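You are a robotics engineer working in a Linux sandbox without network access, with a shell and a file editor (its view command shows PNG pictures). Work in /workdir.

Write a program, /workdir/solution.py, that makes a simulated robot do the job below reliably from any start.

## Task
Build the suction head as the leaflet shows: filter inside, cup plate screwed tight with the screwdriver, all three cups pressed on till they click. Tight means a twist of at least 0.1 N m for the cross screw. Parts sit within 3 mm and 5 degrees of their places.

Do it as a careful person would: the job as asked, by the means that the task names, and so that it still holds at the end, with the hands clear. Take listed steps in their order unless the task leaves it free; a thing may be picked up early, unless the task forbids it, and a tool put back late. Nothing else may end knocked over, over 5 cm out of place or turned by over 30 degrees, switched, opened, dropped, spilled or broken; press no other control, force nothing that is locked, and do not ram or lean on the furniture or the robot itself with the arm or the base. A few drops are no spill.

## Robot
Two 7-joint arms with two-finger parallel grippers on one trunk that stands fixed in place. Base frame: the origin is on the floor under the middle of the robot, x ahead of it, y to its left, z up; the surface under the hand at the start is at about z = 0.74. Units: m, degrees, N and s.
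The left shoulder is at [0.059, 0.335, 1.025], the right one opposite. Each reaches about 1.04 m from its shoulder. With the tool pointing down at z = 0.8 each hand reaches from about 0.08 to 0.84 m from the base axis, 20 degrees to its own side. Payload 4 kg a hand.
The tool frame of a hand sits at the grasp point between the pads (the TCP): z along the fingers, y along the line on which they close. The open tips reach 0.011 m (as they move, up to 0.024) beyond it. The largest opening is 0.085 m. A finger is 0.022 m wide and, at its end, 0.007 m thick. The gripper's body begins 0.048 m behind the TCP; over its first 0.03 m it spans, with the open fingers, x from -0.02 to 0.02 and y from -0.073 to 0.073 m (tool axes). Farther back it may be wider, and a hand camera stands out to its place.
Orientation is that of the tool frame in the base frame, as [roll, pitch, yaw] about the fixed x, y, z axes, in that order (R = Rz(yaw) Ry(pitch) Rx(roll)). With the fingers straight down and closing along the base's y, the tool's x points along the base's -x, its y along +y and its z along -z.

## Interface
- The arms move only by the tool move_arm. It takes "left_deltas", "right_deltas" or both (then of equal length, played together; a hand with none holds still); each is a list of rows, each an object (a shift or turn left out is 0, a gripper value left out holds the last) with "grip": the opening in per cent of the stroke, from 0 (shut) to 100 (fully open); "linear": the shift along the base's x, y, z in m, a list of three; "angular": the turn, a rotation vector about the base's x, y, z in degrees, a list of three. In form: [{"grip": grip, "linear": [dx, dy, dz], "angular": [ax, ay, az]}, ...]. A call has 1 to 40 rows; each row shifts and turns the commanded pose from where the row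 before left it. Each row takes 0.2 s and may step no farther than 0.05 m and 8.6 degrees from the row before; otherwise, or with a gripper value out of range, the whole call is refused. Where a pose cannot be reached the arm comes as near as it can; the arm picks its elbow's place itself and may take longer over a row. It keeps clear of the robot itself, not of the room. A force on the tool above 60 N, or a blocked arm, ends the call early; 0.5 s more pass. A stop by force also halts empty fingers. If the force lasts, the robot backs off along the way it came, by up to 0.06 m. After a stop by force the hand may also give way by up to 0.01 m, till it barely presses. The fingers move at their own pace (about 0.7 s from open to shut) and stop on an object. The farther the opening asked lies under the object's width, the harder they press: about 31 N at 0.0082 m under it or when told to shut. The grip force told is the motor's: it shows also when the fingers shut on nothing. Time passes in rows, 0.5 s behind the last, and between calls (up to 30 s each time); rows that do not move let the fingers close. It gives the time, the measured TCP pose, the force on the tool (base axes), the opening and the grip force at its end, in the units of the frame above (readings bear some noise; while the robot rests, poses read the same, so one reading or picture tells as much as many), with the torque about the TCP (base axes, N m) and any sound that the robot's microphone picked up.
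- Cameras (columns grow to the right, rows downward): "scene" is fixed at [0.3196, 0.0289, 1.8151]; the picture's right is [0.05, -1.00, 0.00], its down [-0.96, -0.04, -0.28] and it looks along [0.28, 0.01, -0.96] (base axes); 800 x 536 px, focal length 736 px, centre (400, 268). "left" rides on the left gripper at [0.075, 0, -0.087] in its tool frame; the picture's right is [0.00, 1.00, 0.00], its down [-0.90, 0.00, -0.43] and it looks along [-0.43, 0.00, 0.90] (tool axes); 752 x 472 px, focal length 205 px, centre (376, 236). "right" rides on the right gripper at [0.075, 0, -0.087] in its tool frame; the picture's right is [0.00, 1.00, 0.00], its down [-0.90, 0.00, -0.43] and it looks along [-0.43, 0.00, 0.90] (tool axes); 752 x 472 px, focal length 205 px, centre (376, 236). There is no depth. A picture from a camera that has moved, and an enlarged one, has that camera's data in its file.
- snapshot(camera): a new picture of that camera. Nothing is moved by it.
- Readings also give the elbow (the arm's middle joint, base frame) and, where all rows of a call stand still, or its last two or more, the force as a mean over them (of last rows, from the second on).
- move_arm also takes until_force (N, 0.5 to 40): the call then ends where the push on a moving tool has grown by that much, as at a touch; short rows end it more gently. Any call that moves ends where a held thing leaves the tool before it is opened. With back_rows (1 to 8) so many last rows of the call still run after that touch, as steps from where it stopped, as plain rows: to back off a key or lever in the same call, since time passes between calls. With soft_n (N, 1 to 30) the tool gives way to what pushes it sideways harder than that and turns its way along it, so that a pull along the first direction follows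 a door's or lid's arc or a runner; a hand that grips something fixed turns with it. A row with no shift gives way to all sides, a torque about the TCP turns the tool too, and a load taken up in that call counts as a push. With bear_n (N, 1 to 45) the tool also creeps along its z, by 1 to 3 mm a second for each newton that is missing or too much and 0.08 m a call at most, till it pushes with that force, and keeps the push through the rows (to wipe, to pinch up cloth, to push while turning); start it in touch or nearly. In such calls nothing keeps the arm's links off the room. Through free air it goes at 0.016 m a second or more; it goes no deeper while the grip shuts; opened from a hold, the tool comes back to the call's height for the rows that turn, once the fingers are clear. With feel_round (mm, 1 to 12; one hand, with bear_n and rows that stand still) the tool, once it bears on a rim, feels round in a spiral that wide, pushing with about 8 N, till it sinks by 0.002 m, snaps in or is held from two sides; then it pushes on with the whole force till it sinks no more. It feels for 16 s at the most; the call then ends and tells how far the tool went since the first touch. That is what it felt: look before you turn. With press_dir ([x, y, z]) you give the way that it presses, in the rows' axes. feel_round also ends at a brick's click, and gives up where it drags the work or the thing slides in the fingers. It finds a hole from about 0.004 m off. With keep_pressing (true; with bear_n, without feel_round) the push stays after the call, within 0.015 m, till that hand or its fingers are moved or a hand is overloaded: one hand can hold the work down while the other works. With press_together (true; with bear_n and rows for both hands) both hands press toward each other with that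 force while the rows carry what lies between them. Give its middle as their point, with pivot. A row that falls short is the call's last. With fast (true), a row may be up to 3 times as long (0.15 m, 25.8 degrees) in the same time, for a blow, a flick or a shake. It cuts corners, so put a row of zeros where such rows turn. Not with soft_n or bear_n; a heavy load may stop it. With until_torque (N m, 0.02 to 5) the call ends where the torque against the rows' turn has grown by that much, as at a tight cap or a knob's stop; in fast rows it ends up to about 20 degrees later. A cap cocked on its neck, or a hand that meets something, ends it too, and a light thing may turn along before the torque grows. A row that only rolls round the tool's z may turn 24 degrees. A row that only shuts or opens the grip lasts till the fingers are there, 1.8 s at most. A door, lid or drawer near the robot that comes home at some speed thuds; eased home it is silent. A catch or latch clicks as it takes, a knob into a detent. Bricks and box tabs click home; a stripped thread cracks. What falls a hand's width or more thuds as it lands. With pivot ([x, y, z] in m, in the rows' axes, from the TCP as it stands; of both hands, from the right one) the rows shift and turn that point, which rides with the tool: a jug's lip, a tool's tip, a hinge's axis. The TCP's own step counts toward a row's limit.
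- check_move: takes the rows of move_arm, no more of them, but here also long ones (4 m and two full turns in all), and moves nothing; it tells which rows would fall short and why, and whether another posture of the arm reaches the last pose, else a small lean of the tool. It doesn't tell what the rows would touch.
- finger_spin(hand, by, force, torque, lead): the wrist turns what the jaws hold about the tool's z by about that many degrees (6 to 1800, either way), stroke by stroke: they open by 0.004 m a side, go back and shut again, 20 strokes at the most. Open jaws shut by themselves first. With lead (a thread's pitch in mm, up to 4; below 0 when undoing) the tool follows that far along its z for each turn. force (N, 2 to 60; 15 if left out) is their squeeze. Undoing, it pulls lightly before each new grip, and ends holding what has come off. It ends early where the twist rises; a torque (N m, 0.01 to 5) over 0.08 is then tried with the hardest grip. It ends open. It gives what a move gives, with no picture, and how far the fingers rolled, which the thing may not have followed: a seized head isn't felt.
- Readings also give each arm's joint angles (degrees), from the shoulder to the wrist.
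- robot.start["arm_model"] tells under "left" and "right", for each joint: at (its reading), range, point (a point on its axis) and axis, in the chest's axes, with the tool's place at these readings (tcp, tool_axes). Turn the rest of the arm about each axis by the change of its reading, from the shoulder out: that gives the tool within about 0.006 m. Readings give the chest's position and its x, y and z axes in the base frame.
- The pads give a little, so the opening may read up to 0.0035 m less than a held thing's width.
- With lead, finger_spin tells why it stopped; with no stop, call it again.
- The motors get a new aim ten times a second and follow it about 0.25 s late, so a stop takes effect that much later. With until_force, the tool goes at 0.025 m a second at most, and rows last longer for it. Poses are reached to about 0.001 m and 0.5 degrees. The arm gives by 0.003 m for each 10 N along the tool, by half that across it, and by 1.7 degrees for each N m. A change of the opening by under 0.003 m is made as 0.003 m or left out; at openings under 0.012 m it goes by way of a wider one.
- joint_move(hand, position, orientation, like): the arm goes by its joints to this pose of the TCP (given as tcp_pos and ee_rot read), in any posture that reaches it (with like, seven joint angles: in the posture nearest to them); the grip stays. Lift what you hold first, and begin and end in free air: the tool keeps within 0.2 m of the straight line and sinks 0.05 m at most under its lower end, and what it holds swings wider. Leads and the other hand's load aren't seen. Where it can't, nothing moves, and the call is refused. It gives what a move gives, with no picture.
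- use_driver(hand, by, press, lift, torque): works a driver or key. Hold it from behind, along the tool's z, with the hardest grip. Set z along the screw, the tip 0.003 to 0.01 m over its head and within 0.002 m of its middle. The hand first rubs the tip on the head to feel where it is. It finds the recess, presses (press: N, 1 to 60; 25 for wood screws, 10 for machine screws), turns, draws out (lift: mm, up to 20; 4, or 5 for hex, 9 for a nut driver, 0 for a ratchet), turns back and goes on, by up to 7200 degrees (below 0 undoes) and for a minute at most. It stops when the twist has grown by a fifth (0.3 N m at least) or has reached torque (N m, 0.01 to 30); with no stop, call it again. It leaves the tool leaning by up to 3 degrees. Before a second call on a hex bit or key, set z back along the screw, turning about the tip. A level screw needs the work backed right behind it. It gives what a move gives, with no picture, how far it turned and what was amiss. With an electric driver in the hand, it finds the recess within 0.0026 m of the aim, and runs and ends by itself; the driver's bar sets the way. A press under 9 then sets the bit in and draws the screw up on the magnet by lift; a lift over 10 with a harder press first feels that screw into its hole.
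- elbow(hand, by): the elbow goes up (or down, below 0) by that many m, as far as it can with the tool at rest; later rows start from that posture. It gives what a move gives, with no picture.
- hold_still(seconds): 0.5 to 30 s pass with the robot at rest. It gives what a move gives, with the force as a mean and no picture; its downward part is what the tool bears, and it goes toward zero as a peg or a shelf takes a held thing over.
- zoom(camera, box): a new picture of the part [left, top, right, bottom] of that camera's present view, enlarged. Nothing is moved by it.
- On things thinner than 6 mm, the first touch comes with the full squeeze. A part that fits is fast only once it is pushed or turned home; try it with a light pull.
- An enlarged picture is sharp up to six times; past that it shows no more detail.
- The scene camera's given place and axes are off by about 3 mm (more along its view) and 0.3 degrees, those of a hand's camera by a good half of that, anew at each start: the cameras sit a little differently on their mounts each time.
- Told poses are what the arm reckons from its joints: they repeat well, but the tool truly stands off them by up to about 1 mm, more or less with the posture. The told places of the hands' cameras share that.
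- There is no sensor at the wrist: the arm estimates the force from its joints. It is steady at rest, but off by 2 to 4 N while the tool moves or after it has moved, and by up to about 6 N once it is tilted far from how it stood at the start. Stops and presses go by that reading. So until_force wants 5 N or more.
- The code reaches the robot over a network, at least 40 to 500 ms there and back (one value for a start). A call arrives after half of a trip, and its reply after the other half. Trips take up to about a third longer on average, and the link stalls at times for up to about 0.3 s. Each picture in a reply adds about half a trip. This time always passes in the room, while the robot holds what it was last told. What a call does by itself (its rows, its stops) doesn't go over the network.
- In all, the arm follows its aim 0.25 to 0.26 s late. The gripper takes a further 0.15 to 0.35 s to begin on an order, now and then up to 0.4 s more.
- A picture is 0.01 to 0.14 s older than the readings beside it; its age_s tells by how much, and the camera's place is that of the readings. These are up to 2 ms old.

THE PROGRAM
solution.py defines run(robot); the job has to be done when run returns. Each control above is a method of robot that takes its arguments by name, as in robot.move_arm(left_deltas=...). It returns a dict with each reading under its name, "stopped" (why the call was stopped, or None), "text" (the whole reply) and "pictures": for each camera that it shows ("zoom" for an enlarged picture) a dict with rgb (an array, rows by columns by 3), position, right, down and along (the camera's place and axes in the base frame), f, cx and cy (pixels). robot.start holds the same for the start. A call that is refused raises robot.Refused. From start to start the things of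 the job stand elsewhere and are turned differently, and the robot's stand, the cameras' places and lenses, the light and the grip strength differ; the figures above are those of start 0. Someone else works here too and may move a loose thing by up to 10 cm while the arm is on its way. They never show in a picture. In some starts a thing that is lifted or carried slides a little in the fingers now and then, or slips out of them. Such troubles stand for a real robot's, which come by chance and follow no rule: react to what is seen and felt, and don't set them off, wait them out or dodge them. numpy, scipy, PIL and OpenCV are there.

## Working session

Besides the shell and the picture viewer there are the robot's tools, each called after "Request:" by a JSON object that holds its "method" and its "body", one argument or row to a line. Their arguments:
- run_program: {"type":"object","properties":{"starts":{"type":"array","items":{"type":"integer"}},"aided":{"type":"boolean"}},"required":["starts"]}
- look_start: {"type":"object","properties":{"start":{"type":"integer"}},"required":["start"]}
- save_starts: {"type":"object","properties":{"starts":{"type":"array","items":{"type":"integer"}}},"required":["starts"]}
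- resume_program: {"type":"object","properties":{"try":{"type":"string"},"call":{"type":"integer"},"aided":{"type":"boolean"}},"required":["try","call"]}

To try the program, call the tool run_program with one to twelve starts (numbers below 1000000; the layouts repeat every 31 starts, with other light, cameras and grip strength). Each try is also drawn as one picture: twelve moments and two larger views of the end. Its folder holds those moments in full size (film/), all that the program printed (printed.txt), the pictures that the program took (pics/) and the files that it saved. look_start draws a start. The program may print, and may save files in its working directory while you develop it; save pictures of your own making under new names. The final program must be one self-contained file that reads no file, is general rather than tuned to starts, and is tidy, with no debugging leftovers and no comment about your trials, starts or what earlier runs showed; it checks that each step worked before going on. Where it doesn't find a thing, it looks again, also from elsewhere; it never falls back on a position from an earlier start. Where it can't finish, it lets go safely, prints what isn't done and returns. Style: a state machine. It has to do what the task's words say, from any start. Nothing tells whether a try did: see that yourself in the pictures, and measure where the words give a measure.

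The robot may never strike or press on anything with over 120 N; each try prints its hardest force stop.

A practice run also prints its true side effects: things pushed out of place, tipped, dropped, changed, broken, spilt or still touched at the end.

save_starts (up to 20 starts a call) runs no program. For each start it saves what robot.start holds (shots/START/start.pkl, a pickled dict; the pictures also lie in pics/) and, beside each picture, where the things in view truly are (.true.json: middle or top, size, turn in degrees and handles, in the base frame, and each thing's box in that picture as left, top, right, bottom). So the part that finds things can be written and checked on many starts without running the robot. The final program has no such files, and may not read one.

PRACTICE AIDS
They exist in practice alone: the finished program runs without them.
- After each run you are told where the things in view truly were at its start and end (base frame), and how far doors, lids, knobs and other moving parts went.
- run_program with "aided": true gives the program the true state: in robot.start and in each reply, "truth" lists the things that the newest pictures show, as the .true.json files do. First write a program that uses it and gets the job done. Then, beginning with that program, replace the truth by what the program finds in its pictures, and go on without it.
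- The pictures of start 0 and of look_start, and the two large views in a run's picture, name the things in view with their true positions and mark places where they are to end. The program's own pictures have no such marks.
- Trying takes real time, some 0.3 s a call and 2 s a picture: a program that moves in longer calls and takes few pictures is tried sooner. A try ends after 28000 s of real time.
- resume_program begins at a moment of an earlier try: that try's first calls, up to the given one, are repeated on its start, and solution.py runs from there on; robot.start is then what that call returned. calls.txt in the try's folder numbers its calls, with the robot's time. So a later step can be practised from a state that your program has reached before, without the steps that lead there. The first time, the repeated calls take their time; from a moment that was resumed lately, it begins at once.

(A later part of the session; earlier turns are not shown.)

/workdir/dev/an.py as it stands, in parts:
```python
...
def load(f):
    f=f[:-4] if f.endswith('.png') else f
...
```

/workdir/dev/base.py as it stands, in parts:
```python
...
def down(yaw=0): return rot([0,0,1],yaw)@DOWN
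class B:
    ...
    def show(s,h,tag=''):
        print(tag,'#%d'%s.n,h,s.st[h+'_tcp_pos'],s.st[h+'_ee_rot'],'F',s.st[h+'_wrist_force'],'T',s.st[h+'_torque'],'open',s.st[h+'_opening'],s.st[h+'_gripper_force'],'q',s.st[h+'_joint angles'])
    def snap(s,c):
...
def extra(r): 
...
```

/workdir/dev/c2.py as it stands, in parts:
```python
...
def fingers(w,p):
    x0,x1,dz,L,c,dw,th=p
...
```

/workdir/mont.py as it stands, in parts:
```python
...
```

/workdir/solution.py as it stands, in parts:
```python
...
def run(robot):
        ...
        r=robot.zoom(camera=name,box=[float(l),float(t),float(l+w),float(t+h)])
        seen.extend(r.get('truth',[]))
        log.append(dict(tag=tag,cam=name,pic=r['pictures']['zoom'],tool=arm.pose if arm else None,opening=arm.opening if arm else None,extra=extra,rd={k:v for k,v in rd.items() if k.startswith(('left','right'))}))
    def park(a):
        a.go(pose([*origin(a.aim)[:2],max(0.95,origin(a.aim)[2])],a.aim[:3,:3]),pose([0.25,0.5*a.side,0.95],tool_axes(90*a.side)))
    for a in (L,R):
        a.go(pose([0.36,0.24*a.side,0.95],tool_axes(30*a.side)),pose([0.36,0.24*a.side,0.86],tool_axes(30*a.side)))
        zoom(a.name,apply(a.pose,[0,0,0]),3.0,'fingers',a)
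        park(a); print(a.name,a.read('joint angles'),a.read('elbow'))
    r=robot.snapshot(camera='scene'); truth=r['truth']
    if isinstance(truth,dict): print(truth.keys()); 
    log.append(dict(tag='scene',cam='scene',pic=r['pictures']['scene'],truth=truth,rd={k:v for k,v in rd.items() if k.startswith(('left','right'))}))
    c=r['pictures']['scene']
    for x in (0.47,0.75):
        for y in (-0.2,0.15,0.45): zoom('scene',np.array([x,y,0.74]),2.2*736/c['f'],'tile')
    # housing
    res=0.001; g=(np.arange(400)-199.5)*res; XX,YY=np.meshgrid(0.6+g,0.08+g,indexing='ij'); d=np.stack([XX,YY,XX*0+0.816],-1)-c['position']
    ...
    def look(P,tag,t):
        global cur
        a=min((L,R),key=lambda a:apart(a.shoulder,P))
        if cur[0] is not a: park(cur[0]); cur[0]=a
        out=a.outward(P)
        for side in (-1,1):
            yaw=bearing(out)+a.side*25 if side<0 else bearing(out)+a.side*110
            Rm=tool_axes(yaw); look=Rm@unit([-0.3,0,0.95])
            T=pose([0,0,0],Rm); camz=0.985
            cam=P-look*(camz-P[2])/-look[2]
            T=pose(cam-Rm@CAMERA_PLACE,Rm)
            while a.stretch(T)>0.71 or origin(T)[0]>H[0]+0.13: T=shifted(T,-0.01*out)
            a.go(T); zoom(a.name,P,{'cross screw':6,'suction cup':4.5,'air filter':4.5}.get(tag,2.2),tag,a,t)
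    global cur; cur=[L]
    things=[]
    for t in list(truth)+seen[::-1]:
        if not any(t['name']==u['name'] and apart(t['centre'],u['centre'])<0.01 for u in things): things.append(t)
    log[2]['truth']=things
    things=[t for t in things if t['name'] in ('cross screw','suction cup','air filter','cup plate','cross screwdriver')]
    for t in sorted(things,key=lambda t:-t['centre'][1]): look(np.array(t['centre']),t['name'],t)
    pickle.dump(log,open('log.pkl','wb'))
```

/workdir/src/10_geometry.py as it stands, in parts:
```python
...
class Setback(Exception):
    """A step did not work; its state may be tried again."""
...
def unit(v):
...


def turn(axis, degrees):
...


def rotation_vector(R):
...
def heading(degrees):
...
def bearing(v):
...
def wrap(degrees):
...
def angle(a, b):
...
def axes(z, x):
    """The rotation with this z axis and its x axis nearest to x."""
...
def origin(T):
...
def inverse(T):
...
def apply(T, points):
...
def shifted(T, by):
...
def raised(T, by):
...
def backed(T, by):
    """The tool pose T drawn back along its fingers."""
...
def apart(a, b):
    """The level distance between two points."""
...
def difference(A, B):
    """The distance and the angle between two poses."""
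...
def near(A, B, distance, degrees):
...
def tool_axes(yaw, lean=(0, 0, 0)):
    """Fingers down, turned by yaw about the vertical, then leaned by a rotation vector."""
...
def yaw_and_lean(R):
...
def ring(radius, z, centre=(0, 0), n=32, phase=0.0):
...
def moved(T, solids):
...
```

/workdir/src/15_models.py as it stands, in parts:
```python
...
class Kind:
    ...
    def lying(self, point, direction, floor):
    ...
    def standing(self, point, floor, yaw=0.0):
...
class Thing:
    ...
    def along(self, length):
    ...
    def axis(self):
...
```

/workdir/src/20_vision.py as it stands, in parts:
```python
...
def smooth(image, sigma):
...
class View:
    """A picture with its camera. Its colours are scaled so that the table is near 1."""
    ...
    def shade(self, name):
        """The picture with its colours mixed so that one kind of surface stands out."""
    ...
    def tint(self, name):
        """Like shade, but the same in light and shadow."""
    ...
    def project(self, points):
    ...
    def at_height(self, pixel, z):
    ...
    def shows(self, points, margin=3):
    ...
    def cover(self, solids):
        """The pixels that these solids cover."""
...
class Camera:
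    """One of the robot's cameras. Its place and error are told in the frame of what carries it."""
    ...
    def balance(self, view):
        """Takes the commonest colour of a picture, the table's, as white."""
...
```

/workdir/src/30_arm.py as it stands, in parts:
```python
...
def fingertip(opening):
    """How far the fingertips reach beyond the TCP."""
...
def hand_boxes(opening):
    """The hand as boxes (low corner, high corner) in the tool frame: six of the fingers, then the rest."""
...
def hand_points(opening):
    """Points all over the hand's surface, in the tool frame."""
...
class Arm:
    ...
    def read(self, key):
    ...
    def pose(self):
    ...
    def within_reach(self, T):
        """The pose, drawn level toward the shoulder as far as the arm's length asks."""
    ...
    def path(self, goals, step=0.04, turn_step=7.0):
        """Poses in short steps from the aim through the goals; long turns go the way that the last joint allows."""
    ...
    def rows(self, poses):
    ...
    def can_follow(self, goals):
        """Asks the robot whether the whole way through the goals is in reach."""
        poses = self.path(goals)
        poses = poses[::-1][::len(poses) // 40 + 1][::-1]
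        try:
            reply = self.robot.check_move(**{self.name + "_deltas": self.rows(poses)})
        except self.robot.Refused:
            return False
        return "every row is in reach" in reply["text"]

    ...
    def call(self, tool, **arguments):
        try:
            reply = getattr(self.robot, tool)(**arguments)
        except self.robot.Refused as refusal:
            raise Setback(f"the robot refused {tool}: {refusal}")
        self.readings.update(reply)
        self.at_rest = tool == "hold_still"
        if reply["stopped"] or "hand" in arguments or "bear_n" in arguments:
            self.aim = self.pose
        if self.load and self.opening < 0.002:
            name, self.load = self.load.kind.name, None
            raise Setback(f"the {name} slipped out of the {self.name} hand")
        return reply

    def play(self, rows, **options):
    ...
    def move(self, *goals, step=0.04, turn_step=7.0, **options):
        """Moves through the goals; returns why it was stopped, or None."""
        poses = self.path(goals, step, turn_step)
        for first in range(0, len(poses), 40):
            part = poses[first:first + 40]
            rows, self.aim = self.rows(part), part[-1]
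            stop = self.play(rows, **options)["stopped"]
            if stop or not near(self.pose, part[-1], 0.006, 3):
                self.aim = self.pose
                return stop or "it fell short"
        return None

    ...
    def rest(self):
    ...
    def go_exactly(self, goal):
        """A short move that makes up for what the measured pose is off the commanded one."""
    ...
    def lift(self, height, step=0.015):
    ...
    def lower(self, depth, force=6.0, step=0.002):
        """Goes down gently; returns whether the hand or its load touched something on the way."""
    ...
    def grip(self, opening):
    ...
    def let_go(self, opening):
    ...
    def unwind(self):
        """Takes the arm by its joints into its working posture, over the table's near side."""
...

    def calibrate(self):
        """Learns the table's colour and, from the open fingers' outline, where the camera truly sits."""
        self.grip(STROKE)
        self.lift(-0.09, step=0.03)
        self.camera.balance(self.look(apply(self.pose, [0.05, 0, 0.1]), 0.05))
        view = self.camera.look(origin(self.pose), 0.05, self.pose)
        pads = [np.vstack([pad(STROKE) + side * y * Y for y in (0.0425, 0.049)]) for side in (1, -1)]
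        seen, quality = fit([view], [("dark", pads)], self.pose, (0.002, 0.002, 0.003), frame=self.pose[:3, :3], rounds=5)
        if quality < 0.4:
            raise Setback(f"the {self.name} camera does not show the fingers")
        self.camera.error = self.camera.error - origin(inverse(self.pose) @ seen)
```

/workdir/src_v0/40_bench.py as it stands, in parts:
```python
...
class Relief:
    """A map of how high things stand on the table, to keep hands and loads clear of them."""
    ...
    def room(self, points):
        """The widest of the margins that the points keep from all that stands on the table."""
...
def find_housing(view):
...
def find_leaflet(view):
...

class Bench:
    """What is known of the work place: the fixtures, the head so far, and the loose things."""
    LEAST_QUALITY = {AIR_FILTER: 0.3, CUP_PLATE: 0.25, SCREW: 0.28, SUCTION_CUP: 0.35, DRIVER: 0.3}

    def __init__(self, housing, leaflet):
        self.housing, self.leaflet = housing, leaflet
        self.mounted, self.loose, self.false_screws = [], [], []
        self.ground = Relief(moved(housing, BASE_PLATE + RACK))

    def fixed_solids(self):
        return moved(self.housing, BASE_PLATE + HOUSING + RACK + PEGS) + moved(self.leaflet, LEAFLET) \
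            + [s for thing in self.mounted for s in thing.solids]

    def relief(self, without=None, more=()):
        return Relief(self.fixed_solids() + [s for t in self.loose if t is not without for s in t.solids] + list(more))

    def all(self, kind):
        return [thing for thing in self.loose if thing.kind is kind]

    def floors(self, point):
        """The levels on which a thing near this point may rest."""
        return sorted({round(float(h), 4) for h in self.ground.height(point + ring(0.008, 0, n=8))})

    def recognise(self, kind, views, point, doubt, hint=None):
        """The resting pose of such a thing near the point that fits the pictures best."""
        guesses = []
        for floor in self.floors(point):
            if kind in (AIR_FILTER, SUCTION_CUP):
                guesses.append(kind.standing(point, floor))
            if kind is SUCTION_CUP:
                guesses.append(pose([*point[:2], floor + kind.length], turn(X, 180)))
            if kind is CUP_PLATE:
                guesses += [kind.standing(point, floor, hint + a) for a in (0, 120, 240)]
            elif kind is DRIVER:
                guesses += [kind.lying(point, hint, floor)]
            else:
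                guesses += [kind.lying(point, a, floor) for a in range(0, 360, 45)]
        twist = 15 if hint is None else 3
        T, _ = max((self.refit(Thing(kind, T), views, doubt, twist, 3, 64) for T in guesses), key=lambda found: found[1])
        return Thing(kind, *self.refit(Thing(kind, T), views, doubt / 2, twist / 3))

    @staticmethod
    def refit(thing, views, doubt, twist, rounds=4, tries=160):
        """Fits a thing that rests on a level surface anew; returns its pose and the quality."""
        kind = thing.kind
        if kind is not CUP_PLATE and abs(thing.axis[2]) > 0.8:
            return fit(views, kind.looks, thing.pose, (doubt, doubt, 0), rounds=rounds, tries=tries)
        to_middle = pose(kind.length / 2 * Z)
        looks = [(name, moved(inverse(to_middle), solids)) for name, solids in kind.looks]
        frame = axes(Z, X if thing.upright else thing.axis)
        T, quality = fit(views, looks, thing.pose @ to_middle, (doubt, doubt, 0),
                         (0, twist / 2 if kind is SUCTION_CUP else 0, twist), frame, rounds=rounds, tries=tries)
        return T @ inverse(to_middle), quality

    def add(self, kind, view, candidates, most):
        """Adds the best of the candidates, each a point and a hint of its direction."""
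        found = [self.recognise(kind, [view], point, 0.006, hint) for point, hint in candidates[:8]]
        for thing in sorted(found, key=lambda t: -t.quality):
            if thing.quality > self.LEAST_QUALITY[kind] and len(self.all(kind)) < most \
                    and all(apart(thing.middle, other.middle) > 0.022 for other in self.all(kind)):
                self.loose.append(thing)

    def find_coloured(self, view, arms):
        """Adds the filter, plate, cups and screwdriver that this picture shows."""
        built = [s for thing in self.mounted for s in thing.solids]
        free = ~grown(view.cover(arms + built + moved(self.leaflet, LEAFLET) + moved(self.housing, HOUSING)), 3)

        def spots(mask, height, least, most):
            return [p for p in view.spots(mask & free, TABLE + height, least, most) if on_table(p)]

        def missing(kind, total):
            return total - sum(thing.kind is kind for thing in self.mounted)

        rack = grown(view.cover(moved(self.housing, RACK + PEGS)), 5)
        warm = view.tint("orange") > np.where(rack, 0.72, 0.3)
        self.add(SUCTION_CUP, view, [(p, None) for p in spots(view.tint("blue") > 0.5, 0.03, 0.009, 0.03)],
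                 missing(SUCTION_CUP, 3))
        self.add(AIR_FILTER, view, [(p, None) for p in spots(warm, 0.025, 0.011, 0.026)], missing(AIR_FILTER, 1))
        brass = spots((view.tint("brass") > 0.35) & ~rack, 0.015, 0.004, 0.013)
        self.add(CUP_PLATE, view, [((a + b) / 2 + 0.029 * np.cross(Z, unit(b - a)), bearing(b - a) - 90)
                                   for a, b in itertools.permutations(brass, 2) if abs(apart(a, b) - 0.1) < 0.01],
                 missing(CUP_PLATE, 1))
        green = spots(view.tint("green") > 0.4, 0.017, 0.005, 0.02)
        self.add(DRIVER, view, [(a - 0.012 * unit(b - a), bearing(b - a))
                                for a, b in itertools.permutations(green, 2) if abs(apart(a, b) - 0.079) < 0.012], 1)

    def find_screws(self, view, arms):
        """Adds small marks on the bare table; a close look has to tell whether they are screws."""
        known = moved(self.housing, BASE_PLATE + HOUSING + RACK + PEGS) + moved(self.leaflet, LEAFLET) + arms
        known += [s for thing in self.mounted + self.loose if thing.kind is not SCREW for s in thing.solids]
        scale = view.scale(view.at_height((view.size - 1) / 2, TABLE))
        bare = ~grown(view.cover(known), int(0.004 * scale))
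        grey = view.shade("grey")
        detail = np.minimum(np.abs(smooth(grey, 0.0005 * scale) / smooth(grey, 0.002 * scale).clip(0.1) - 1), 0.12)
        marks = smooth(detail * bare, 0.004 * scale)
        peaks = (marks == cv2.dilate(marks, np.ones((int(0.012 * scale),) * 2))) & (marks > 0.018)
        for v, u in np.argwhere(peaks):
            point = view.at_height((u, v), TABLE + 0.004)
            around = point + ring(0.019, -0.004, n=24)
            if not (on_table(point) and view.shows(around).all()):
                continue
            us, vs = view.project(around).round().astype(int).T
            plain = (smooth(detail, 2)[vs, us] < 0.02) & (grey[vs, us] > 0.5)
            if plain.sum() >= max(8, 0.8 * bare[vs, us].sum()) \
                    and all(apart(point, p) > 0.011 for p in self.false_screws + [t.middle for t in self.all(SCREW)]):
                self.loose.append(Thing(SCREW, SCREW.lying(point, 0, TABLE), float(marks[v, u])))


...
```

```bash
cd /workdir && python3 - <<'E'
p='src/30_arm.py'; s=open(p).read()
s=s.replace('''            name, self.load = self.load.kind.name, None
''','''            name, self.load, self.aim = self.load.kind.name, None, self.pose
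''')
s=s.replace('''            rows, self.aim = self.rows(part), part[-1]
            stop = self.play(rows, **options)["stopped"]
            if stop or not near(self.pose, part[-1], 0.006, 3):
                self.aim = self.pose
                return stop or "it fell short"
''','''            stop = self.play(self.rows(part), **options)["stopped"]
            if stop or not near(self.pose, part[-1], 0.006, 3):
                self.aim = self.pose
                return stop or "it fell short"
            self.aim = part[-1]
''')
open(p,'w').write(s)

p='src/40_bench.py'; s=open(p).read()
s=s[:s.index('class Bench:')]+'''class Bench:
    """What is known of the work place: the fixtures, the head so far, and the loose things."""
    LEAST_QUALITY = {AIR_FILTER: 0.45, CUP_PLATE: 0.45, SCREW: 0.3, SUCTION_CUP: 0.45, DRIVER: 0.4}

    def __init__(self, housing, leaflet):
        self.housing, self.leaflet = housing, leaflet
        self.mounted, self.loose = [], []

    def all(self, kind):
        return [thing for thing in self.loose if thing.kind is kind]

    def built_in(self, kind):
        return [thing for thing in self.mounted if thing.kind is kind]

    def unseen(self, kind):
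        return kind.count - len(self.built_in(kind)) - len(self.all(kind))

    def forget(self, thing):
        self.loose = [other for other in self.loose if other is not thing]

    def note(self, thing):
        """Takes a thing into the list, in place of one at its spot or else of the one seen longest ago."""
        for other in self.all(thing.kind):
            if apart(other.middle, thing.middle) < 0.6 * thing.kind.radius:
                self.forget(other)
        self.loose.append(thing)
        if self.unseen(thing.kind) < 0:
            self.forget(self.all(thing.kind)[0])

    def fixed_solids(self):
        return moved(self.housing, BASE_PLATE + HOUSING + RACK + PEGS) + moved(self.leaflet, LEAFLET) \\
            + [s for thing in self.mounted for s in thing.solids]

    def relief(self, without=None, more=()):
        return Relief(self.fixed_solids() + [s for t in self.loose if t is not without for s in t.solids] + list(more))

    def floors(self, point):
        """The levels on which a thing near this point may rest."""
        tops = moved(self.housing, BASE_PLATE + RACK)
        tops += [s for plate in self.built_in(CUP_PLATE) for s in moved(plate.pose, TRIANGLE)]
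        levels = set()
        for spot in point + ring(0.008, 0, n=8):
            under = [s[:, 2].max() for s in tops
                     if cv2.pointPolygonTest(cv2.convexHull(s[:, :2].astype(np.float32)), spot[:2].tolist(), False) > 0]
            levels.add(round(max(under, default=TABLE), 4))
        return sorted(levels)

    def recognise(self, kind, view, guesses, doubt):
        """The resting thing that fits the picture best, or None. A guess is a point and a hint of the direction."""
        poses = []
        for point, hint in guesses:
            for floor in self.floors(point):
                spot = view.at_height(view.project(point), point[2] + floor - min(self.floors(point), key=lambda f: abs(f - point[2])))
                if kind in (AIR_FILTER, SUCTION_CUP):
                    poses.append(kind.standing(spot, floor))
                if kind is SUCTION_CUP:
                    poses.append(pose([*spot[:2], floor + kind.length], turn(X, 180)))
                if kind is CUP_PLATE:
                    poses += [kind.standing(spot, floor, hint + a) for a in (0, 120, 240)]
                elif kind is DRIVER:
                    poses += [kind.lying(spot, hint, floor)]
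                else:
                    poses += [kind.lying(spot, a, floor) for a in range(0, 360, 45)]
        twist = 3 if kind in (CUP_PLATE, DRIVER) else 15
        rough = sorted((self.refit(Thing(kind, T), view, doubt, twist, 3, 64) for T in poses), key=lambda t: -t.quality)
        best = max((self.refit(thing, view, doubt / 2, twist / 3) for thing in rough[:3]), key=lambda t: t.quality)
        return best if best.quality > self.LEAST_QUALITY[kind] else None

    @staticmethod
    def refit(thing, view, doubt, twist, rounds=4, tries=160):
        """Fits a thing that rests on a level surface anew."""
        kind = thing.kind
        if kind is not CUP_PLATE and abs(thing.axis[2]) > 0.8:
            return Thing(kind, *fit([view], kind.looks, thing.pose, (doubt, doubt, 0), rounds=rounds, tries=tries))
        to_middle = pose(kind.length / 2 * Z)
        looks = [(name, moved(inverse(to_middle), solids)) for name, solids in kind.looks]
        frame = axes(Z, X if thing.upright else thing.axis)
        T, quality = fit([view], looks, thing.pose @ to_middle, (doubt, doubt, 0),
                         (0, twist / 2 if kind is SUCTION_CUP else 0, twist), frame, rounds=rounds, tries=tries)
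        return Thing(kind, T @ inverse(to_middle), quality)

    def coloured_spots(self, view, in_the_way):
        """What may be a filter, plate, cup or screwdriver in a picture: its kind and guesses of its place."""
        built = [s for thing in self.mounted for s in thing.solids]
        free = ~grown(view.cover(in_the_way + built + moved(self.leaflet, LEAFLET) + moved(self.housing, HOUSING)), 3)

        def spots(mask, height, least, most):
            return [p for p in view.spots(mask & free, TABLE + height, least, most) if on_table(p)][:6]

        rack = grown(view.cover(moved(self.housing, RACK + PEGS)), 5)
        warm = view.tint("orange") > np.where(rack, 0.72, 0.3)
        brass = spots((view.tint("brass") > 0.35) & ~rack, 0.015, 0.004, 0.013)
        green = spots(view.tint("green") > 0.4, 0.017, 0.005, 0.02)
        found = [(SUCTION_CUP, [(p, None)]) for p in spots(view.tint("blue") > 0.5, 0.028, 0.009, 0.03)]
        found += [(AIR_FILTER, [(p, None)]) for p in spots(warm, 0.025, 0.011, 0.026)]
        found.append((CUP_PLATE, [((a + b) / 2 + 0.029 * np.cross(Z, unit(b - a)), bearing(b - a) - 90)
                                  for a, b in itertools.permutations(brass, 2) if abs(apart(a, b) - 0.1) < 0.01]))
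        found.append((DRIVER, [(a - 0.012 * unit(b - a), bearing(b - a))
                               for a, b in itertools.permutations(green, 2) if abs(apart(a, b) - 0.079) < 0.012]))
        return [(kind, guesses) for kind, guesses in found if guesses and len(self.built_in(kind)) < kind.count]

    def small_marks(self, view, in_the_way):
        """What may be a screw in an enlarged picture: its strength and place."""
        known = moved(self.housing, BASE_PLATE + HOUSING + RACK + PEGS) + moved(self.leaflet, LEAFLET) + in_the_way
        known += [s for thing in self.mounted + self.loose if thing.kind is not SCREW for s in thing.solids]
        scale = view.scale(view.at_height((view.size - 1) / 2, TABLE))
        bare = ~grown(view.cover(known), int(0.004 * scale))
        grey = view.shade("grey")
        detail = np.minimum(np.abs(smooth(grey, 0.0005 * scale) / smooth(grey, 0.002 * scale).clip(0.1) - 1), 0.12)
        marks, found = smooth(detail * bare, 0.004 * scale), []
        plain = (smooth(detail, 2) < 0.02) & (grey > 0.5)
        peaks = (marks == cv2.dilate(marks, np.ones((int(0.012 * scale) + 1,) * 2))) & (marks > 0.018)
        for v, u in np.argwhere(peaks):
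            point = view.at_height((u, v), TABLE + 0.004)
            around = point + ring(0.019, -0.004, n=24)
            if on_table(point) and view.shows(around).all():
                us, vs = view.project(around).round().astype(int).T
                if plain[vs, us].sum() >= max(8, 0.8 * bare[vs, us].sum()):
                    found.append((float(marks[v, u]), point))
        return found


def grown(mask, pixels):
    return cv2.dilate(mask.astype(np.uint8), cv2.getStructuringElement(cv2.MORPH_ELLIPSE, (2 * pixels + 1,) * 2)) > 0


def on_table(point):
    return 0.24 < point[0] < 1.0 and -0.6 < point[1] < 0.7
'''
s=s.replace('''                spot = view.at_height(view.project(point), point[2] + floor - min(self.floors(point), key=lambda f: abs(f - point[2])))
''','''                spot = view.at_height(view.project(point), floor + kind.lying_height)
''')
open(p,'w').write(s)
E
```

```text
(no output)
```

```bash
cd /workdir && python3 - <<'E'
p='src/40_bench.py'; s=open(p).read()
s=s.replace('''                spot = view.at_height(view.project(point), floor + kind.lying_height)
''','').replace("kind.standing(spot,","kind.standing(point,").replace("[*spot[:2], floor + kind.length]","[*point[:2], floor + kind.length]").replace("kind.lying(spot,","kind.lying(point,")
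open(p,'w').write(s)
E
cat > src/50_planner.py <<'E'

# --------------------------------------------------------------------- planning

ROOM_COST = {0.012: 0, 0.006: 1, 0.003: 3, 0.001: 7, 0.0: np.inf}
SPINS = [turn(Z, a) for a in range(0, 360, 15)]


@dataclass
class Grasp:
    """A way to take a thing: the tool's pose and the opening with which the fingers come."""
    pose: np.ndarray
    opening: float
    cost: float
    arm: Arm = None


def plain_grasps(thing):
    """Grasps across the axis of a standing or lying thing."""
    kind, standing = thing.kind, abs(thing.axis[2]) > 0.8
    yaws = range(0, 360, 15) if standing else bearing(thing.axis) + np.array([0, 180])
    pitches = range(-30, 31, 10) if standing or kind is DRIVER else range(-50, 51, 10)
    floor = np.vstack(thing.solids)[:, 2].min()
    for yaw, pitch in itertools.product(yaws, pitches):
        T = pose(thing.along(kind.grip_at), tool_axes(yaw) @ turn(Y, pitch))
        T = backed(T, fingertip(kind.width) - kind.grip_depth)
        T = raised(T, max(0, floor + 0.003 - apply(T, pad(kind.width))[:, 2].min()))
        for play, cost in ((0.016, 0), (0.008, 2)):
            yield Grasp(T, kind.width + play, cost + abs(pitch) / (6 if standing or kind is DRIVER else 25))


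def pinch(point, floor, yaw, pitch, inset):
    """The tool pose with the fingertips just over the floor and the point this far inside the pads.

    The inset is counted from the pads' edge on the tool's -x side, or from the other edge if below 0.
    """
    R = tool_axes(yaw) @ turn(Y, pitch)
    outline = pad(SCREW.width) @ R.T
    low = outline[:, 2].min()
    a, b, level = outline[:-1], outline[1:], low + 0.0045
    cut = (a[:, 2] < level) != (b[:, 2] < level)
    edges = a[cut] + (b - a)[cut] * ((level - a[cut, 2]) / (b - a)[cut, 2])[:, None]
    spot = edges[1 if inset > 0 else 0] + inset * unit(edges[0] - edges[1])
    return pose([*(point - spot)[:2], floor + 0.001 - low], R)


def head_grasps(screw):
    """Grasps on a lying screw's head that leave its shank free."""
    head, floor = screw.along(SCREW.grip_at), screw.middle[2] - SCREW.lying_height
    for pitch, (play, cost) in itertools.product(range(0, 51, 10), ((0.007, 0), (0.004, 2))):
        yield Grasp(pinch(head, floor, bearing(-screw.axis), -pitch, 0.0035), SCREW.width + play, cost + pitch / 10)


def any_screw_grasps(screw):
    """Grasps that are only good for moving a screw: across it, aslant, or end to end."""
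    floor = screw.middle[2] - SCREW.lying_height
    for (slant, span), back, pitch, inset in itertools.product(
            ((0, 0.011), (25, 0.015), (-25, 0.015), (90, 0.019)), (0, 180), range(-50, 51, 10), (0.008, 0.004, -0.004)):
        T = pinch(screw.middle, floor, bearing(screw.axis) + slant + back, pitch, inset)
        for play, cost in ((0.007, 0), (0.004, 2)):
            yield Grasp(T, span + play, cost + abs(pitch) / 20 + 2 * (slant != 0) + (abs(inset) < 0.008))


def awkwardness(arm, T, opening, relief):
    """How tight a tool pose is for reach and room; infinite if it cannot be taken."""
    strain = arm.strain(T)
    if np.isinf(strain):
        return strain
    local = hand_points(round(opening, 3))
    sag = 0.06 * (fingertip(opening) - local[:, 2:])
    return strain + ROOM_COST[relief.room(apply(T, local) - sag * Z)]


def best_goal(arm, hold, opening, goals, relief, limit=np.inf):
    """Of the goals (a pose of the load and its cost), the best one: its whole cost, and the load's pose."""
    best, release = (limit, None), inverse(hold)
    for goal, cost in goals:
        if cost < best[0]:
            cost += awkwardness(arm, goal @ release, opening, relief)
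            best = (cost, goal) if cost < best[0] else best
    return best


def best_grasp(arms, thing, grasps, goals, relief, tried, limit=np.inf):
    """The grasp that takes the thing to one of the goals with the least cost under the limit, or None."""
    rated = []
    for grasp, arm in itertools.product(grasps, arms):
        cost = grasp.cost + awkwardness(arm, grasp.pose, grasp.opening, relief)
        if cost < limit:
            cost += 3 * sum(near(grasp.pose, T, 0.012, 20) for T in tried) + difference(arm.aim, grasp.pose)[1] / 180
            rated.append(Grasp(grasp.pose, grasp.opening, cost, arm))
    best = None
    for grasp in sorted(rated, key=lambda g: g.cost)[:80]:
        if grasp.cost < limit:
            hold = inverse(grasp.pose) @ thing.pose
            cost, goal = best_goal(grasp.arm, hold, grasp.opening, goals, relief, limit - grasp.cost)
            if goal is not None:
                best, limit = grasp, grasp.cost + cost
    return best


def spare_places(kind, relief, side):
    """Goals on bare table within the reach of both hands; a lying thing is best left pointing to this side."""
    grid = [np.array([x, y, TABLE]) for x in np.arange(0.34, 0.53, 0.03) for y in np.arange(-0.2, 0.33, 0.04)]
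    around = np.vstack([ring(r + kind.radius, 0) for r in (-kind.radius, 0, 0.02, 0.04, 0.06)])
    free = [p for p in grid if relief.height(p + around, 0.012).max() < TABLE + 0.001]
    goals = []
    for point in sorted(free, key=lambda p: apart(p, (0.44, 0.06)))[:2]:
        for a in range(0, 360, 15):
            if kind in (AIR_FILTER, SUCTION_CUP, CUP_PLATE):
                goals.append((kind.standing(point, TABLE, a), 0))
            if kind is not CUP_PLATE:
                goals.append((kind.lying(point, a, TABLE), abs(wrap(a - 105 * side)) / 20 + 12 * (kind is not SCREW)))
    return sorted(goals, key=lambda goal: goal[1])
E
cat > src/60_hands.py <<'E'

# ----------------------------------------------------------- finding and handling

HOVER = 0.05
TILES = [np.array([x, y, TABLE]) for y in (-0.2, 0.15, 0.45) for x in (0.75, 0.47)]


def probing(pitch, rings):
    """Level offsets from the middle outward, on a grid of triangles."""
    grid = [pitch * (i * X + j * heading(60)) for i, j in itertools.product(range(-rings, rings + 1), repeat=2)]
    return sorted((p for p in grid if np.linalg.norm(p) < pitch * (rings + 0.01)), key=np.linalg.norm)


class Worker:
    """The skills that the job's steps are made of: to find, take, carry, set in and put down."""

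    def __init__(self, robot):
        readings = dict(robot.start)
        self.left, self.right = self.arms = [Arm(robot, name, readings) for name in ("left", "right")]
        self.scene = Camera(robot, "scene")
        self.bench, self.tried = None, []

    def other(self, arm):
        return self.right if arm is self.left else self.left

    # Getting about

    def travel(self, arm, goal, alone=True):
        """Takes a hand to a pose by the lowest way that clears the bench."""
        if near(arm.aim, goal, 1e-3, 0.5):
            return
        if alone and not near(self.other(arm).aim, self.other(arm).parking, 0.01, 5):
            self.travel(self.other(arm), self.other(arm).parking, alone=False)
        relief, points = self.bench.relief(), arm.points()
        aside = pose([0.45, 0.15 * arm.side, 0.9], tool_axes(120 * arm.side))
        for by_way_of, height in itertools.product(([], [aside]), np.arange(0.03, 0.2, 0.02)):
            way = [arm.within_reach(raised(T, max(0, TABLE + height - apply(T, points)[:, 2].min())))
                   for T in (arm.aim, *by_way_of, goal)]
            cruise = arm.path(way, 0.012, 4)[len(arm.path(way[:1], 0.012, 4)) - 1:]
            if all(relief.room(apply(raised(T, -0.012), points)) == 0.012 for T in cruise) and arm.can_follow(way + [goal]):
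                return arm.go(*way, goal, step=0.03 if arm.load else 0.045)
        raise Setback(f"the {arm.name} hand has no clear way")

    def park(self):
        for arm in self.arms:
            self.travel(arm, arm.parking, alone=False)

    # Finding

    def scan(self, look, in_the_way):
        """Notes the loose things that one camera shows; look(point, radius) takes its pictures."""
        bench = self.bench
        for kind, guesses in bench.coloured_spots(look(), in_the_way):
            known = [t for t in bench.all(kind) if any(apart(t.middle, point) < 0.008 for point, _ in guesses)]
            middle = np.mean([point for point, _ in guesses], axis=0)
            thing = known[0] if known else bench.recognise(kind, look(middle, kind.radius + 0.03), guesses, 0.007)
            if thing:
                bench.note(thing)
        if bench.unseen(SCREW):
            marks = [mark for tile in TILES for mark in bench.small_marks(look(tile, 0.17), in_the_way)]
            examined = [screw.middle for screw in bench.all(SCREW)]
            for _, point in sorted(marks, key=lambda mark: -mark[0])[:10]:
                if bench.unseen(SCREW) and all(apart(point, p) > 0.01 for p in examined):
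                    examined.append(point)
                    screw = bench.recognise(SCREW, look(point, 0.03), [(point, None)], 0.003)
                    if screw:
                        bench.note(screw)

    def survey(self):
        """Finds the loose things with the scene camera and, while some are missing, with the hands' cameras."""
        self.park()
        self.scan(self.scene.look, [])
        for (x, y, yaw), arm in itertools.product(((0.0, 0.1, 170), (-0.15, 0.2, 30)), self.arms):
            if any(self.bench.unseen(kind) for kind in KINDS):
                lookout = pose(origin(self.bench.housing) + [x, y * arm.side, 0.14], tool_axes(yaw * arm.side))
                self.travel(arm, arm.within_reach(lookout))
                self.scan(arm.look, moved(arm.pose, [box(*b.T) for b in hand_boxes(arm.opening)[:7]]))

    def find(self, kind):
        self.survey()
        if not self.bench.all(kind):
            raise Setback(f"no {kind.name} is to be seen")
        return self.bench.all(kind)

    def look_again(self, arm, thing):
        """A close look at a thing under the hand; returns it as it now lies."""
        kind = thing.kind
        hint = bearing(thing.pose[:3, 0] if kind is CUP_PLATE else thing.axis)
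        self.bench.forget(thing)
        seen = self.bench.recognise(kind, arm.look(thing.middle, kind.radius + 0.012), [(thing.middle, hint)], 0.004)
        if not seen:
            raise Setback(f"the {kind.name} is not where it was")
        self.bench.note(seen)
        return seen

    # Taking

    def plan(self, thing, goals, arms, for_good=True, limit=np.inf, more=()):
        """The best grasp that brings a thing to one of the goals: for good, or just to another place."""
        grasps = plain_grasps if thing.kind is not SCREW else head_grasps if for_good else any_screw_grasps
        return best_grasp(arms, thing, grasps(thing), goals, self.bench.relief(thing, more), self.tried, limit)

    def take(self, thing, plan):
        """Takes a thing by the grasp that plan(thing) gives; returns the arm, or None if there is no grasp."""
        for looks in range(4):
            grasp = plan(thing)
            if not grasp:
                return None
            arm, hover = grasp.arm, grasp.arm.within_reach(raised(grasp.pose, HOVER))
            if looks and near(arm.aim, hover, 0.015, 20):
                break
            try:
                if abs(arm.opening - grasp.opening) > 0.002:
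                    arm.grip(grasp.opening)
                self.travel(arm, hover)
            except Setback:
                self.tried.append(grasp.pose)
                raise
            thing = self.look_again(arm, thing)
        else:
            raise Setback(f"the {thing.kind.name} looks different from each side")
        self.tried.append(grasp.pose)
        self.close_on(thing, grasp)
        arm.lift(0.02, step=0.008)
        return arm

    def close_on(self, thing, grasp):
        arm, kind = grasp.arm, thing.kind
        if abs(arm.opening - grasp.opening) > 0.002:
            arm.grip(grasp.opening)
        arm.go(arm.within_reach(raised(grasp.pose, HOVER)), step=0.01)
        arm.go_exactly(raised(grasp.pose, HOVER - 0.005))
        self.bench.forget(thing)
        if arm.lower(HOVER - 0.005, 8, 0.004) and origin(arm.pose)[2] > origin(grasp.pose)[2] + 0.003:
            raise Setback(f"the fingers met something on their way to the {kind.name}")
        if kind is SCREW:
            arm.lower(0.004, 5, 0.001)
            arm.go(raised(arm.pose, 0.001))
        hold = inverse(arm.pose) @ thing.pose
        arm.grip(0)
        least, most = (0.003, 0.02) if kind is SCREW else (0.55 * kind.width, kind.width + 0.003)
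        if not least < arm.opening < most:
            arm.grip(grasp.opening)
            raise Setback(f"the fingers did not close on the {kind.name}")
        gripped = apply(hold, kind.grip_at * Z)
        arm.load = Thing(kind, shifted(hold, -gripped[1] * Y))

    def check_load(self, arm):
        """Measures in a picture how the load sits in the fingers."""
        held, kind = arm.held, arm.load.kind
        view = arm.look(held.middle, kind.radius + 0.012)
        to_grip = pose(kind.grip_at * Z)
        looks = [(name, moved(inverse(to_grip), solids)) for name, solids in kind.looks]
        T, quality = fit([view], looks, arm.held.pose @ to_grip, (0.002, 0.0007, 0.002), (1, 4, 3), arm.pose[:3, :3], rounds=5)
        if quality < 0.8 * Bench.LEAST_QUALITY[kind]:
            raise Setback(f"the {kind.name} sits askew in the fingers")
        arm.load = Thing(kind, inverse(arm.pose) @ T @ inverse(to_grip), quality)

    # Giving up the load

    def choose_goal(self, arm, goals):
        _, goal = best_goal(arm, arm.load.pose, arm.opening + 0.006, goals, self.bench.relief())
        if goal is None:
            raise Setback(f"the {arm.load.kind.name} cannot be brought to its place as it is held")
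        return goal

    def bring(self, arm, goal, height):
        """Carries the load to this height over the goal, and measures how it sits there."""
        self.travel(arm, raised(goal @ inverse(arm.load.pose), height))
        self.check_load(arm)

    def set_in(self, arm, goal, depth, slack, offsets):
        """Lowers the load into a seat of this depth till it is within the slack of the goal, trying each offset."""
        for offset in offsets:
            seat = shifted(goal, offset) @ inverse(arm.load.pose)
            arm.go_exactly(raised(seat, depth + 0.003))
            arm.lower(depth + 0.006)
            if origin(arm.pose)[2] < origin(seat)[2] + slack:
                return
            arm.lift(origin(seat)[2] + depth + 0.003 - origin(arm.pose)[2], step=0.004)
        raise Setback(f"the {arm.load.kind.name} does not go in")

    def release(self, arm, play=0.008):
        """Opens the fingers a little and lifts them off; returns the load as it was left."""
        left = arm.held
        arm.let_go(max(arm.opening, left.kind.width) + play)
        arm.lift(HOVER, step=0.01)
        return left

    def put_down(self, arm, goals):
        goal = self.choose_goal(arm, goals)
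        self.travel(arm, raised(goal @ inverse(arm.load.pose), 0.02))
        arm.lower(0.03)
        self.release(arm)

    def move_aside(self, thing, side):
        """Moves a thing to a spare place, where either hand can take it well; returns whether it could."""
        places = spare_places(thing.kind, self.bench.relief(), side)
        arm = self.take(thing, lambda seen: self.plan(seen, places, self.arms, for_good=False))
        if arm:
            self.put_down(arm, places)
        return bool(arm)
E
cat > src/70_job.py <<'E'

# ---------------------------------------------------------------------- the job

class Job(Worker):
    """The state machine. Each state returns the next one; a Setback leads through recover."""
    PATIENCE = 8

    def run(self):
        state, setbacks = self.get_ready, Counter()
        while state:
            try:
                state = state()
            except Setback as setback:
                print(f"{state.__name__}: {setback}")
                setbacks[state] += 1
                self.recover()
                if setbacks[state] > self.PATIENCE:
                    break

    def recover(self):
        for arm in self.arms:
            if not near(arm.aim, arm.parking, 0.01, 5):
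                arm.lift(0.025)
            if arm.load:
                self.put_down(arm, spare_places(arm.load.kind, self.bench.relief(), arm.side))

    def get_ready(self):
        for arm in self.arms:
            arm.unwind()
            arm.calibrate()
            arm.go(raised(arm.aim, 0.09), arm.parking)
        return self.find_fixtures

    def find_fixtures(self):
        self.scene.balance(self.scene.look(np.array([0.5, 0.05, TABLE]), 0.15))
        view = self.scene.look()
        housing, leaflet = find_housing(view), find_leaflet(view)
        if housing is None or leaflet is None:
            raise Setback("the housing or the leaflet is not to be seen")
        looks = [("red", SEAL), ("dark", TAPPED_HOLES)]
        housing, _ = fit([self.scene.look(origin(housing), 0.06)], looks, housing, (0.002, 0.002, 0))
        self.bench = Bench(housing, leaflet)
        places = []
        for yaw in (60, 240):
            self.travel(self.left, pose(origin(housing) + 0.07 * Z, tool_axes(yaw)))
            T, quality = fit([self.left.look(origin(housing), 0.06)], looks, housing, (0.006, 0.006, 0), (0, 0, 2), rounds=5)
            if quality < 0.4:
                raise Setback("the housing is not where it seemed to be")
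            places.append(T)
        error = np.mean([origin(T) for T in places], axis=0) - origin(housing)
        yaw = np.mean([bearing(T[:3, 0]) for T in places])
        self.scene.error = self.scene.error + error
        self.bench = Bench(pose(origin(housing) + error, turn(Z, yaw)), shifted(leaflet, error))
        return self.insert_filter

    def fetch(self, kind, goals, side):
        """Takes a thing of this kind so that it can go to one of the goals; None if it had to move one first."""
        things = self.find(kind)
        for limit in (9, None, np.inf):
            for thing in things:
                if limit is None:
                    if not (apart(thing.middle, (0.44, 0.06)) < 0.2 and self.plan(thing, goals, self.arms)) and self.move_aside(thing, side):
                        return None
                elif self.plan(thing, goals, self.arms, limit=limit):
                    return self.take(thing, lambda seen: self.plan(seen, goals, self.arms, limit=limit + 3))
        raise Setback(f"there is no way to take the {kind.name}")

    def insert_filter(self):
        goals = [(self.bench.housing @ pose(-0.024 * Z, R), 0) for R in SPINS]
        arm = self.fetch(AIR_FILTER, goals, 1)
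        if not arm:
            return self.insert_filter
        goal = self.choose_goal(arm, goals)
        self.bring(arm, goal, 0.04)
        self.set_in(arm, goal, 0.024, 0.004, probing(0.0015, 2))
        self.release(arm)
        self.bench.mounted.append(Thing(AIR_FILTER, goal))
        return self.seat_plate

    def seat_plate(self):
        goal = self.bench.housing
        arm = self.fetch(CUP_PLATE, [(goal, 0)], 1)
        if not arm:
            return self.seat_plate
        self.bring(arm, goal, 0.035)
        self.set_in(arm, goal, 0.014, 0.0025, probing(0.0012, 2))
        self.release(arm)
        self.bench.mounted.append(Thing(CUP_PLATE, goal))
        return self.stand_screw

    def stand_screw(self):
        plate = self.bench.built_in(CUP_PLATE)[0].pose
        holes = [hole for hole in apply(plate, SCREW_HOLES)
                 if all(apart(hole, screw.middle) > 0.01 for screw in self.bench.built_in(SCREW))]
        if not holes:
            return self.press_cup
        goals = [(pose(hole + 0.002 * Z, R), 0) for hole in holes for R in SPINS]
        arm = self.fetch(SCREW, goals, 1 if holes[0][1] > origin(plate)[1] else -1)
        if not arm:
            return self.stand_screw
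        if abs(arm.opening - SCREW.width) > 0.002:
            raise Setback("the screw is not held by its head")
        goal = self.choose_goal(arm, goals)
        self.bring(arm, goal, 0.016)
        self.set_in(arm, goal, PLATE_TOP - 0.002, 0.003, probing(0.0012, 2))
        self.release(arm, 0.005)
        self.bench.mounted.append(Thing(SCREW, raised(goal, -0.002)))
        return self.stand_screw

    def press_cup(self):
        plate = self.bench.built_in(CUP_PLATE)[0].pose
        nipples = [nipple for nipple in apply(plate, NIPPLES)
                   if all(apart(nipple, cup.middle) > 0.02 for cup in self.bench.built_in(SUCTION_CUP))]
        if not nipples:
            return None
        goals = [(pose(nipple + 0.013 * Z, R), 0) for nipple in nipples for R in SPINS]
        arm = self.fetch(SUCTION_CUP, goals, 1)
        if not arm:
            return self.press_cup
        goal = self.choose_goal(arm, goals)
        self.bring(arm, goal, 0.025)
        self.set_in(arm, goal, 0.01, 0.012, [np.zeros(3)])
        heard = arm.play([{}] * 10, bear_n=25, press_dir=[0, 0, -1])["text"]
        print("snap" in heard, origin(arm.held.pose) - origin(goal))
        self.release(arm, 0.012)
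        self.bench.mounted.append(Thing(SUCTION_CUP, goal))
        return self.press_cup


def run(robot):
    Job(robot).run()
E
cat > dev/debug.py <<'E'

# ---- development aids (not part of the final program)
import os, time, pickle, traceback
np.set_printoptions(precision=4, suppress=True, linewidth=200)
DBG = dict(n=0, truth=[], calls=0, t=0)
os.makedirs('dbg', exist_ok=True)
NAMES = {'air filter': AIR_FILTER, 'cup plate': CUP_PLATE, 'cross screw': SCREW, 'suction cup': SUCTION_CUP, 'cross screwdriver': DRIVER}
def say(*a): print('[%d %.0fs]' % (DBG['calls'], DBG['t']), *a)
class Spy:
    def __init__(s, robot): s._r = robot; s.start = robot.start; s.Refused = robot.Refused
    def __getattr__(s, name):
        f = getattr(s._r, name)
        def g(**kw):
            DBG['calls'] += 1
            r = f(**kw)
            if 'truth' in r and r.get('pictures'): DBG['truth'] = r['truth']
            if 't' in r: DBG['t'] = r['t']
            if name == 'check_move' and 'every row is in reach' not in r['text']: say('   check_move:', r['text'][:160].replace('\n', ' '))
            heard = [l for l in r['text'].split('\n') if 'heard' in l]
            if heard: say('   ', heard)
            if r.get('stopped') and 'as much as was asked' not in r['stopped']: say('   stop:', r['stopped'][:150])
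            if name == 'use_driver': say('   ', [l for l in r['text'].split('\n') if not l.startswith(('left', 'right', 'chest', 't:'))])
            return r
        return g
def overlay(view, items, tag):
    DBG['n'] += 1
    im = np.clip(view.rgb * 160, 0, 255).astype(np.uint8)[..., ::-1].copy()
    for solids in items:
        try: p, n = view.outline(solids, count=70)
        except Exception: continue
        for u in view.project(p): cv2.circle(im, (int(u[0] * 8), int(u[1] * 8)), 7, (0, 0, 255), -1, cv2.LINE_AA, 3)
    cv2.putText(im, '%d %s' % (DBG['calls'], tag), (5, 25), 0, 0.8, (0, 255, 255), 2)
    cv2.imwrite('dbg/%03d_%s.jpg' % (DBG['n'], tag.split()[0]), im)
    if KEEP_VIEWS:
        v = View.__new__(View); v.__dict__.update(view.__dict__); v.shades = {}; v.rgb = view.rgb.astype(np.float16)
        pickle.dump(dict(view=v.__dict__, items=items, truth=DBG['truth'], tag=tag, extra=DBG.pop('extra', None)), open('dbg/%03d_%s.pkl' % (DBG['n'], tag.split()[0]), 'wb'))
KEEP_VIEWS = True
def versus(thing):
    tr = [u for u in DBG['truth'] if NAMES.get(u['name']) is thing.kind]
    m = thing.middle if thing.kind is not CUP_PLATE else apply(thing.pose, [-0.0145, 0, 0.015])
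    s = '%s q%.2f at %s tilt %.0f' % (thing.kind.name, thing.quality, m.round(4), angle(thing.axis, Z))
    if thing.kind is CUP_PLATE: s += ' yaw %.1f' % wrap(bearing(thing.pose[:3, 0]) - 90)
    if not tr: return s
    u = min(tr, key=lambda u: np.linalg.norm(np.array(u['centre']) - m))
    return s + ' | off %s tilt %s yaw %s' % (((m - u['centre']) * 1000).round(1), u['tilt'], u['yaw'])
_rec = Bench.recognise
def recognise(self, kind, view, guesses, doubt):
    keep = dict(Bench.LEAST_QUALITY); Bench.LEAST_QUALITY[kind] = -1
    t = _rec(self, kind, view, guesses, doubt); Bench.LEAST_QUALITY.update(keep)
    who = 'scene' if view.position[2] > 1.3 else 'hand'
    say('  see(%s)' % who, versus(t)); DBG['extra'] = guesses
    overlay(view, [moved(t.pose, s) for _, s in kind.looks], '%s_%s q%.2f' % (who, kind.name, t.quality))
    return t if t.quality > keep[kind] else None
Bench.recognise = recognise
_look = Camera.look
def look(self, *a, **k):
    DBG['view'] = _look(self, *a, **k); return DBG['view']
Camera.look = look
def wrap_method(cls, name, before=None, after=None):
    f = getattr(cls, name, None)
    if f is None: return
    def g(self, *a, **k):
        if before: before(self, *a, **k)
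        r = None
        try:
            r = f(self, *a, **k); return r
        finally:
            if after:
                try: after(self, r, *a, **k)
                except Exception: traceback.print_exc()
    g.__name__ = name; setattr(cls, name, g)
def describe(T):
    yaw, lean = yaw_and_lean(T[:3, :3]); return '%s yaw %.0f lean %.0f@%.0f' % (origin(T).round(4), yaw, np.linalg.norm(lean), bearing(-T[:3, 2]))
def before_load(s, arm, *a, **k): DBG['hold'] = arm.load.pose
def after_load(s, r, arm, *a, **k):
    if not arm.load: return
    h = arm.held; d = arm.load.along(h.kind.grip_at) - apply(DBG['hold'], h.kind.grip_at * Z)
    say('  load', versus(h), 'moved', (d * 1000).round(1), rotation_vector(arm.load.pose[:3, :3] @ DBG['hold'][:3, :3].T).round(1), 'open', arm.opening)
    DBG['extra'] = (arm.pose, DBG['hold'], arm.opening)
    overlay(DBG['view'], [moved(h.pose, s) for _, s in h.kind.looks], 'load_%s q%.2f' % (h.kind.name, h.quality))
wrap_method(Worker, 'check_load', before_load, after_load)
wrap_method(Worker, 'close_on', lambda s, t, g: say(' grasp', t.kind.name, g.arm.name, describe(g.pose), 'open %.3f cost %.1f' % (g.opening, g.cost)),
            lambda s, r, t, g: say('  closed', g.arm.opening, 'off', ((origin(g.arm.pose) - origin(g.pose)) * 1000).round(1), 'q', g.arm.read('joint angles')))
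wrap_method(Worker, 'set_in', lambda s, arm, goal, *a, **k: (say(' set_in', describe(goal @ inverse(arm.load.pose)), 'q', arm.read('joint angles')), DBG.update(goal=goal)), lambda s, *a, **k: DBG.pop('goal', None))
wrap_method(Arm, 'lower', None, lambda arm, r, *a, **k: 'goal' in DBG and arm.load and say('   poke', r, ((origin(arm.held.pose) - origin(DBG['goal'])) * 1000).round(1), arm.read('wrist_force')))
wrap_method(Worker, 'put_down', None, lambda s, r, arm, g: say(' put down', describe(arm.pose)))
wrap_method(Arm, 'calibrate', None, lambda s, r: say('calibrated', s.name, s.camera.error * 1000, s.read('joint angles')))
wrap_method(Job, 'find_fixtures', None, lambda s, r: s.bench and say('housing', origin(s.bench.housing), bearing(s.bench.housing[:3, 0]), s.scene.error))
def run(robot):
    t0 = time.process_time()
    try: Job(Spy(robot)).run()
    except Exception: traceback.print_exc(file=__import__('sys').stdout)
    say('cpu', round(time.process_time() - t0))
E
cat > build.sh <<'E'
#!/bin/bash
# build.sh [final|extra.py]
cd /workdir
cat src/*.py > solution.py
if [ "$1" != final ]; then cat dev/debug.py >> solution.py; [ -n "$1" ] && cat "$1" >> solution.py; fi
python3 -m py_compile solution.py && wc -l solution.py
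E
chmod +x build.sh && ./build.sh && cd dev && python3 - <<'E'
from lib import *
s=Thing(SCREW,SCREW.lying([0.5,0,0],90,TABLE))
for g in list(head_grasps(s))[::2]:
    print(origin(g.pose),g.pose[:3,2],g.pose[:3,0],origin(inverse(g.pose)@pose(s.along(0.0157))), (apply(inverse(s.pose)@g.pose,pad(0.011))[:,2].min()))
print(len(hand_points(0.018)))
E
```

```text
1413 solution.py
[0.5    0.0139 0.765 ] [ 0.  0. -1.] [0. 1. 0.] [-0.0074  0.      0.0193] 0.012155916842852523
[0.5    0.0165 0.7658] [-0.     -0.1736 -0.9848] [ 0.      0.9848 -0.1736] [-0.0064  0.      0.0215] 0.012006358922038649
[0.5    0.0171 0.7659] [-0.     -0.342  -0.9397] [ 0.      0.9397 -0.342 ] [-0.003   0.      0.0226] 0.010013449831725647
[0.5    0.0164 0.7655] [-0.    -0.5   -0.866] [ 0.     0.866 -0.5  ] [0.0014 0.     0.0221] 0.0072251295769563545
[0.5    0.0178 0.7645] [-0.     -0.6428 -0.766 ] [ 0.      0.766  -0.6428] [0.0034 0.     0.0216] 0.006914875203673097
[0.5    0.0198 0.7628] [-0.     -0.766  -0.6428] [ 0.      0.6428 -0.766 ] [0.0046 0.     0.0212] 0.007607501662943036
3196
```

```bash
cd /workdir && wc -l src/*.py dev/debug.py
```

```text
  142 src/10_geometry.py
  111 src/15_models.py
  206 src/20_vision.py
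  228 src/30_arm.py
  187 src/40_bench.py
  113 src/50_planner.py
  202 src/60_hands.py
  131 src/70_job.py
   93 dev/debug.py
 1413 total
```

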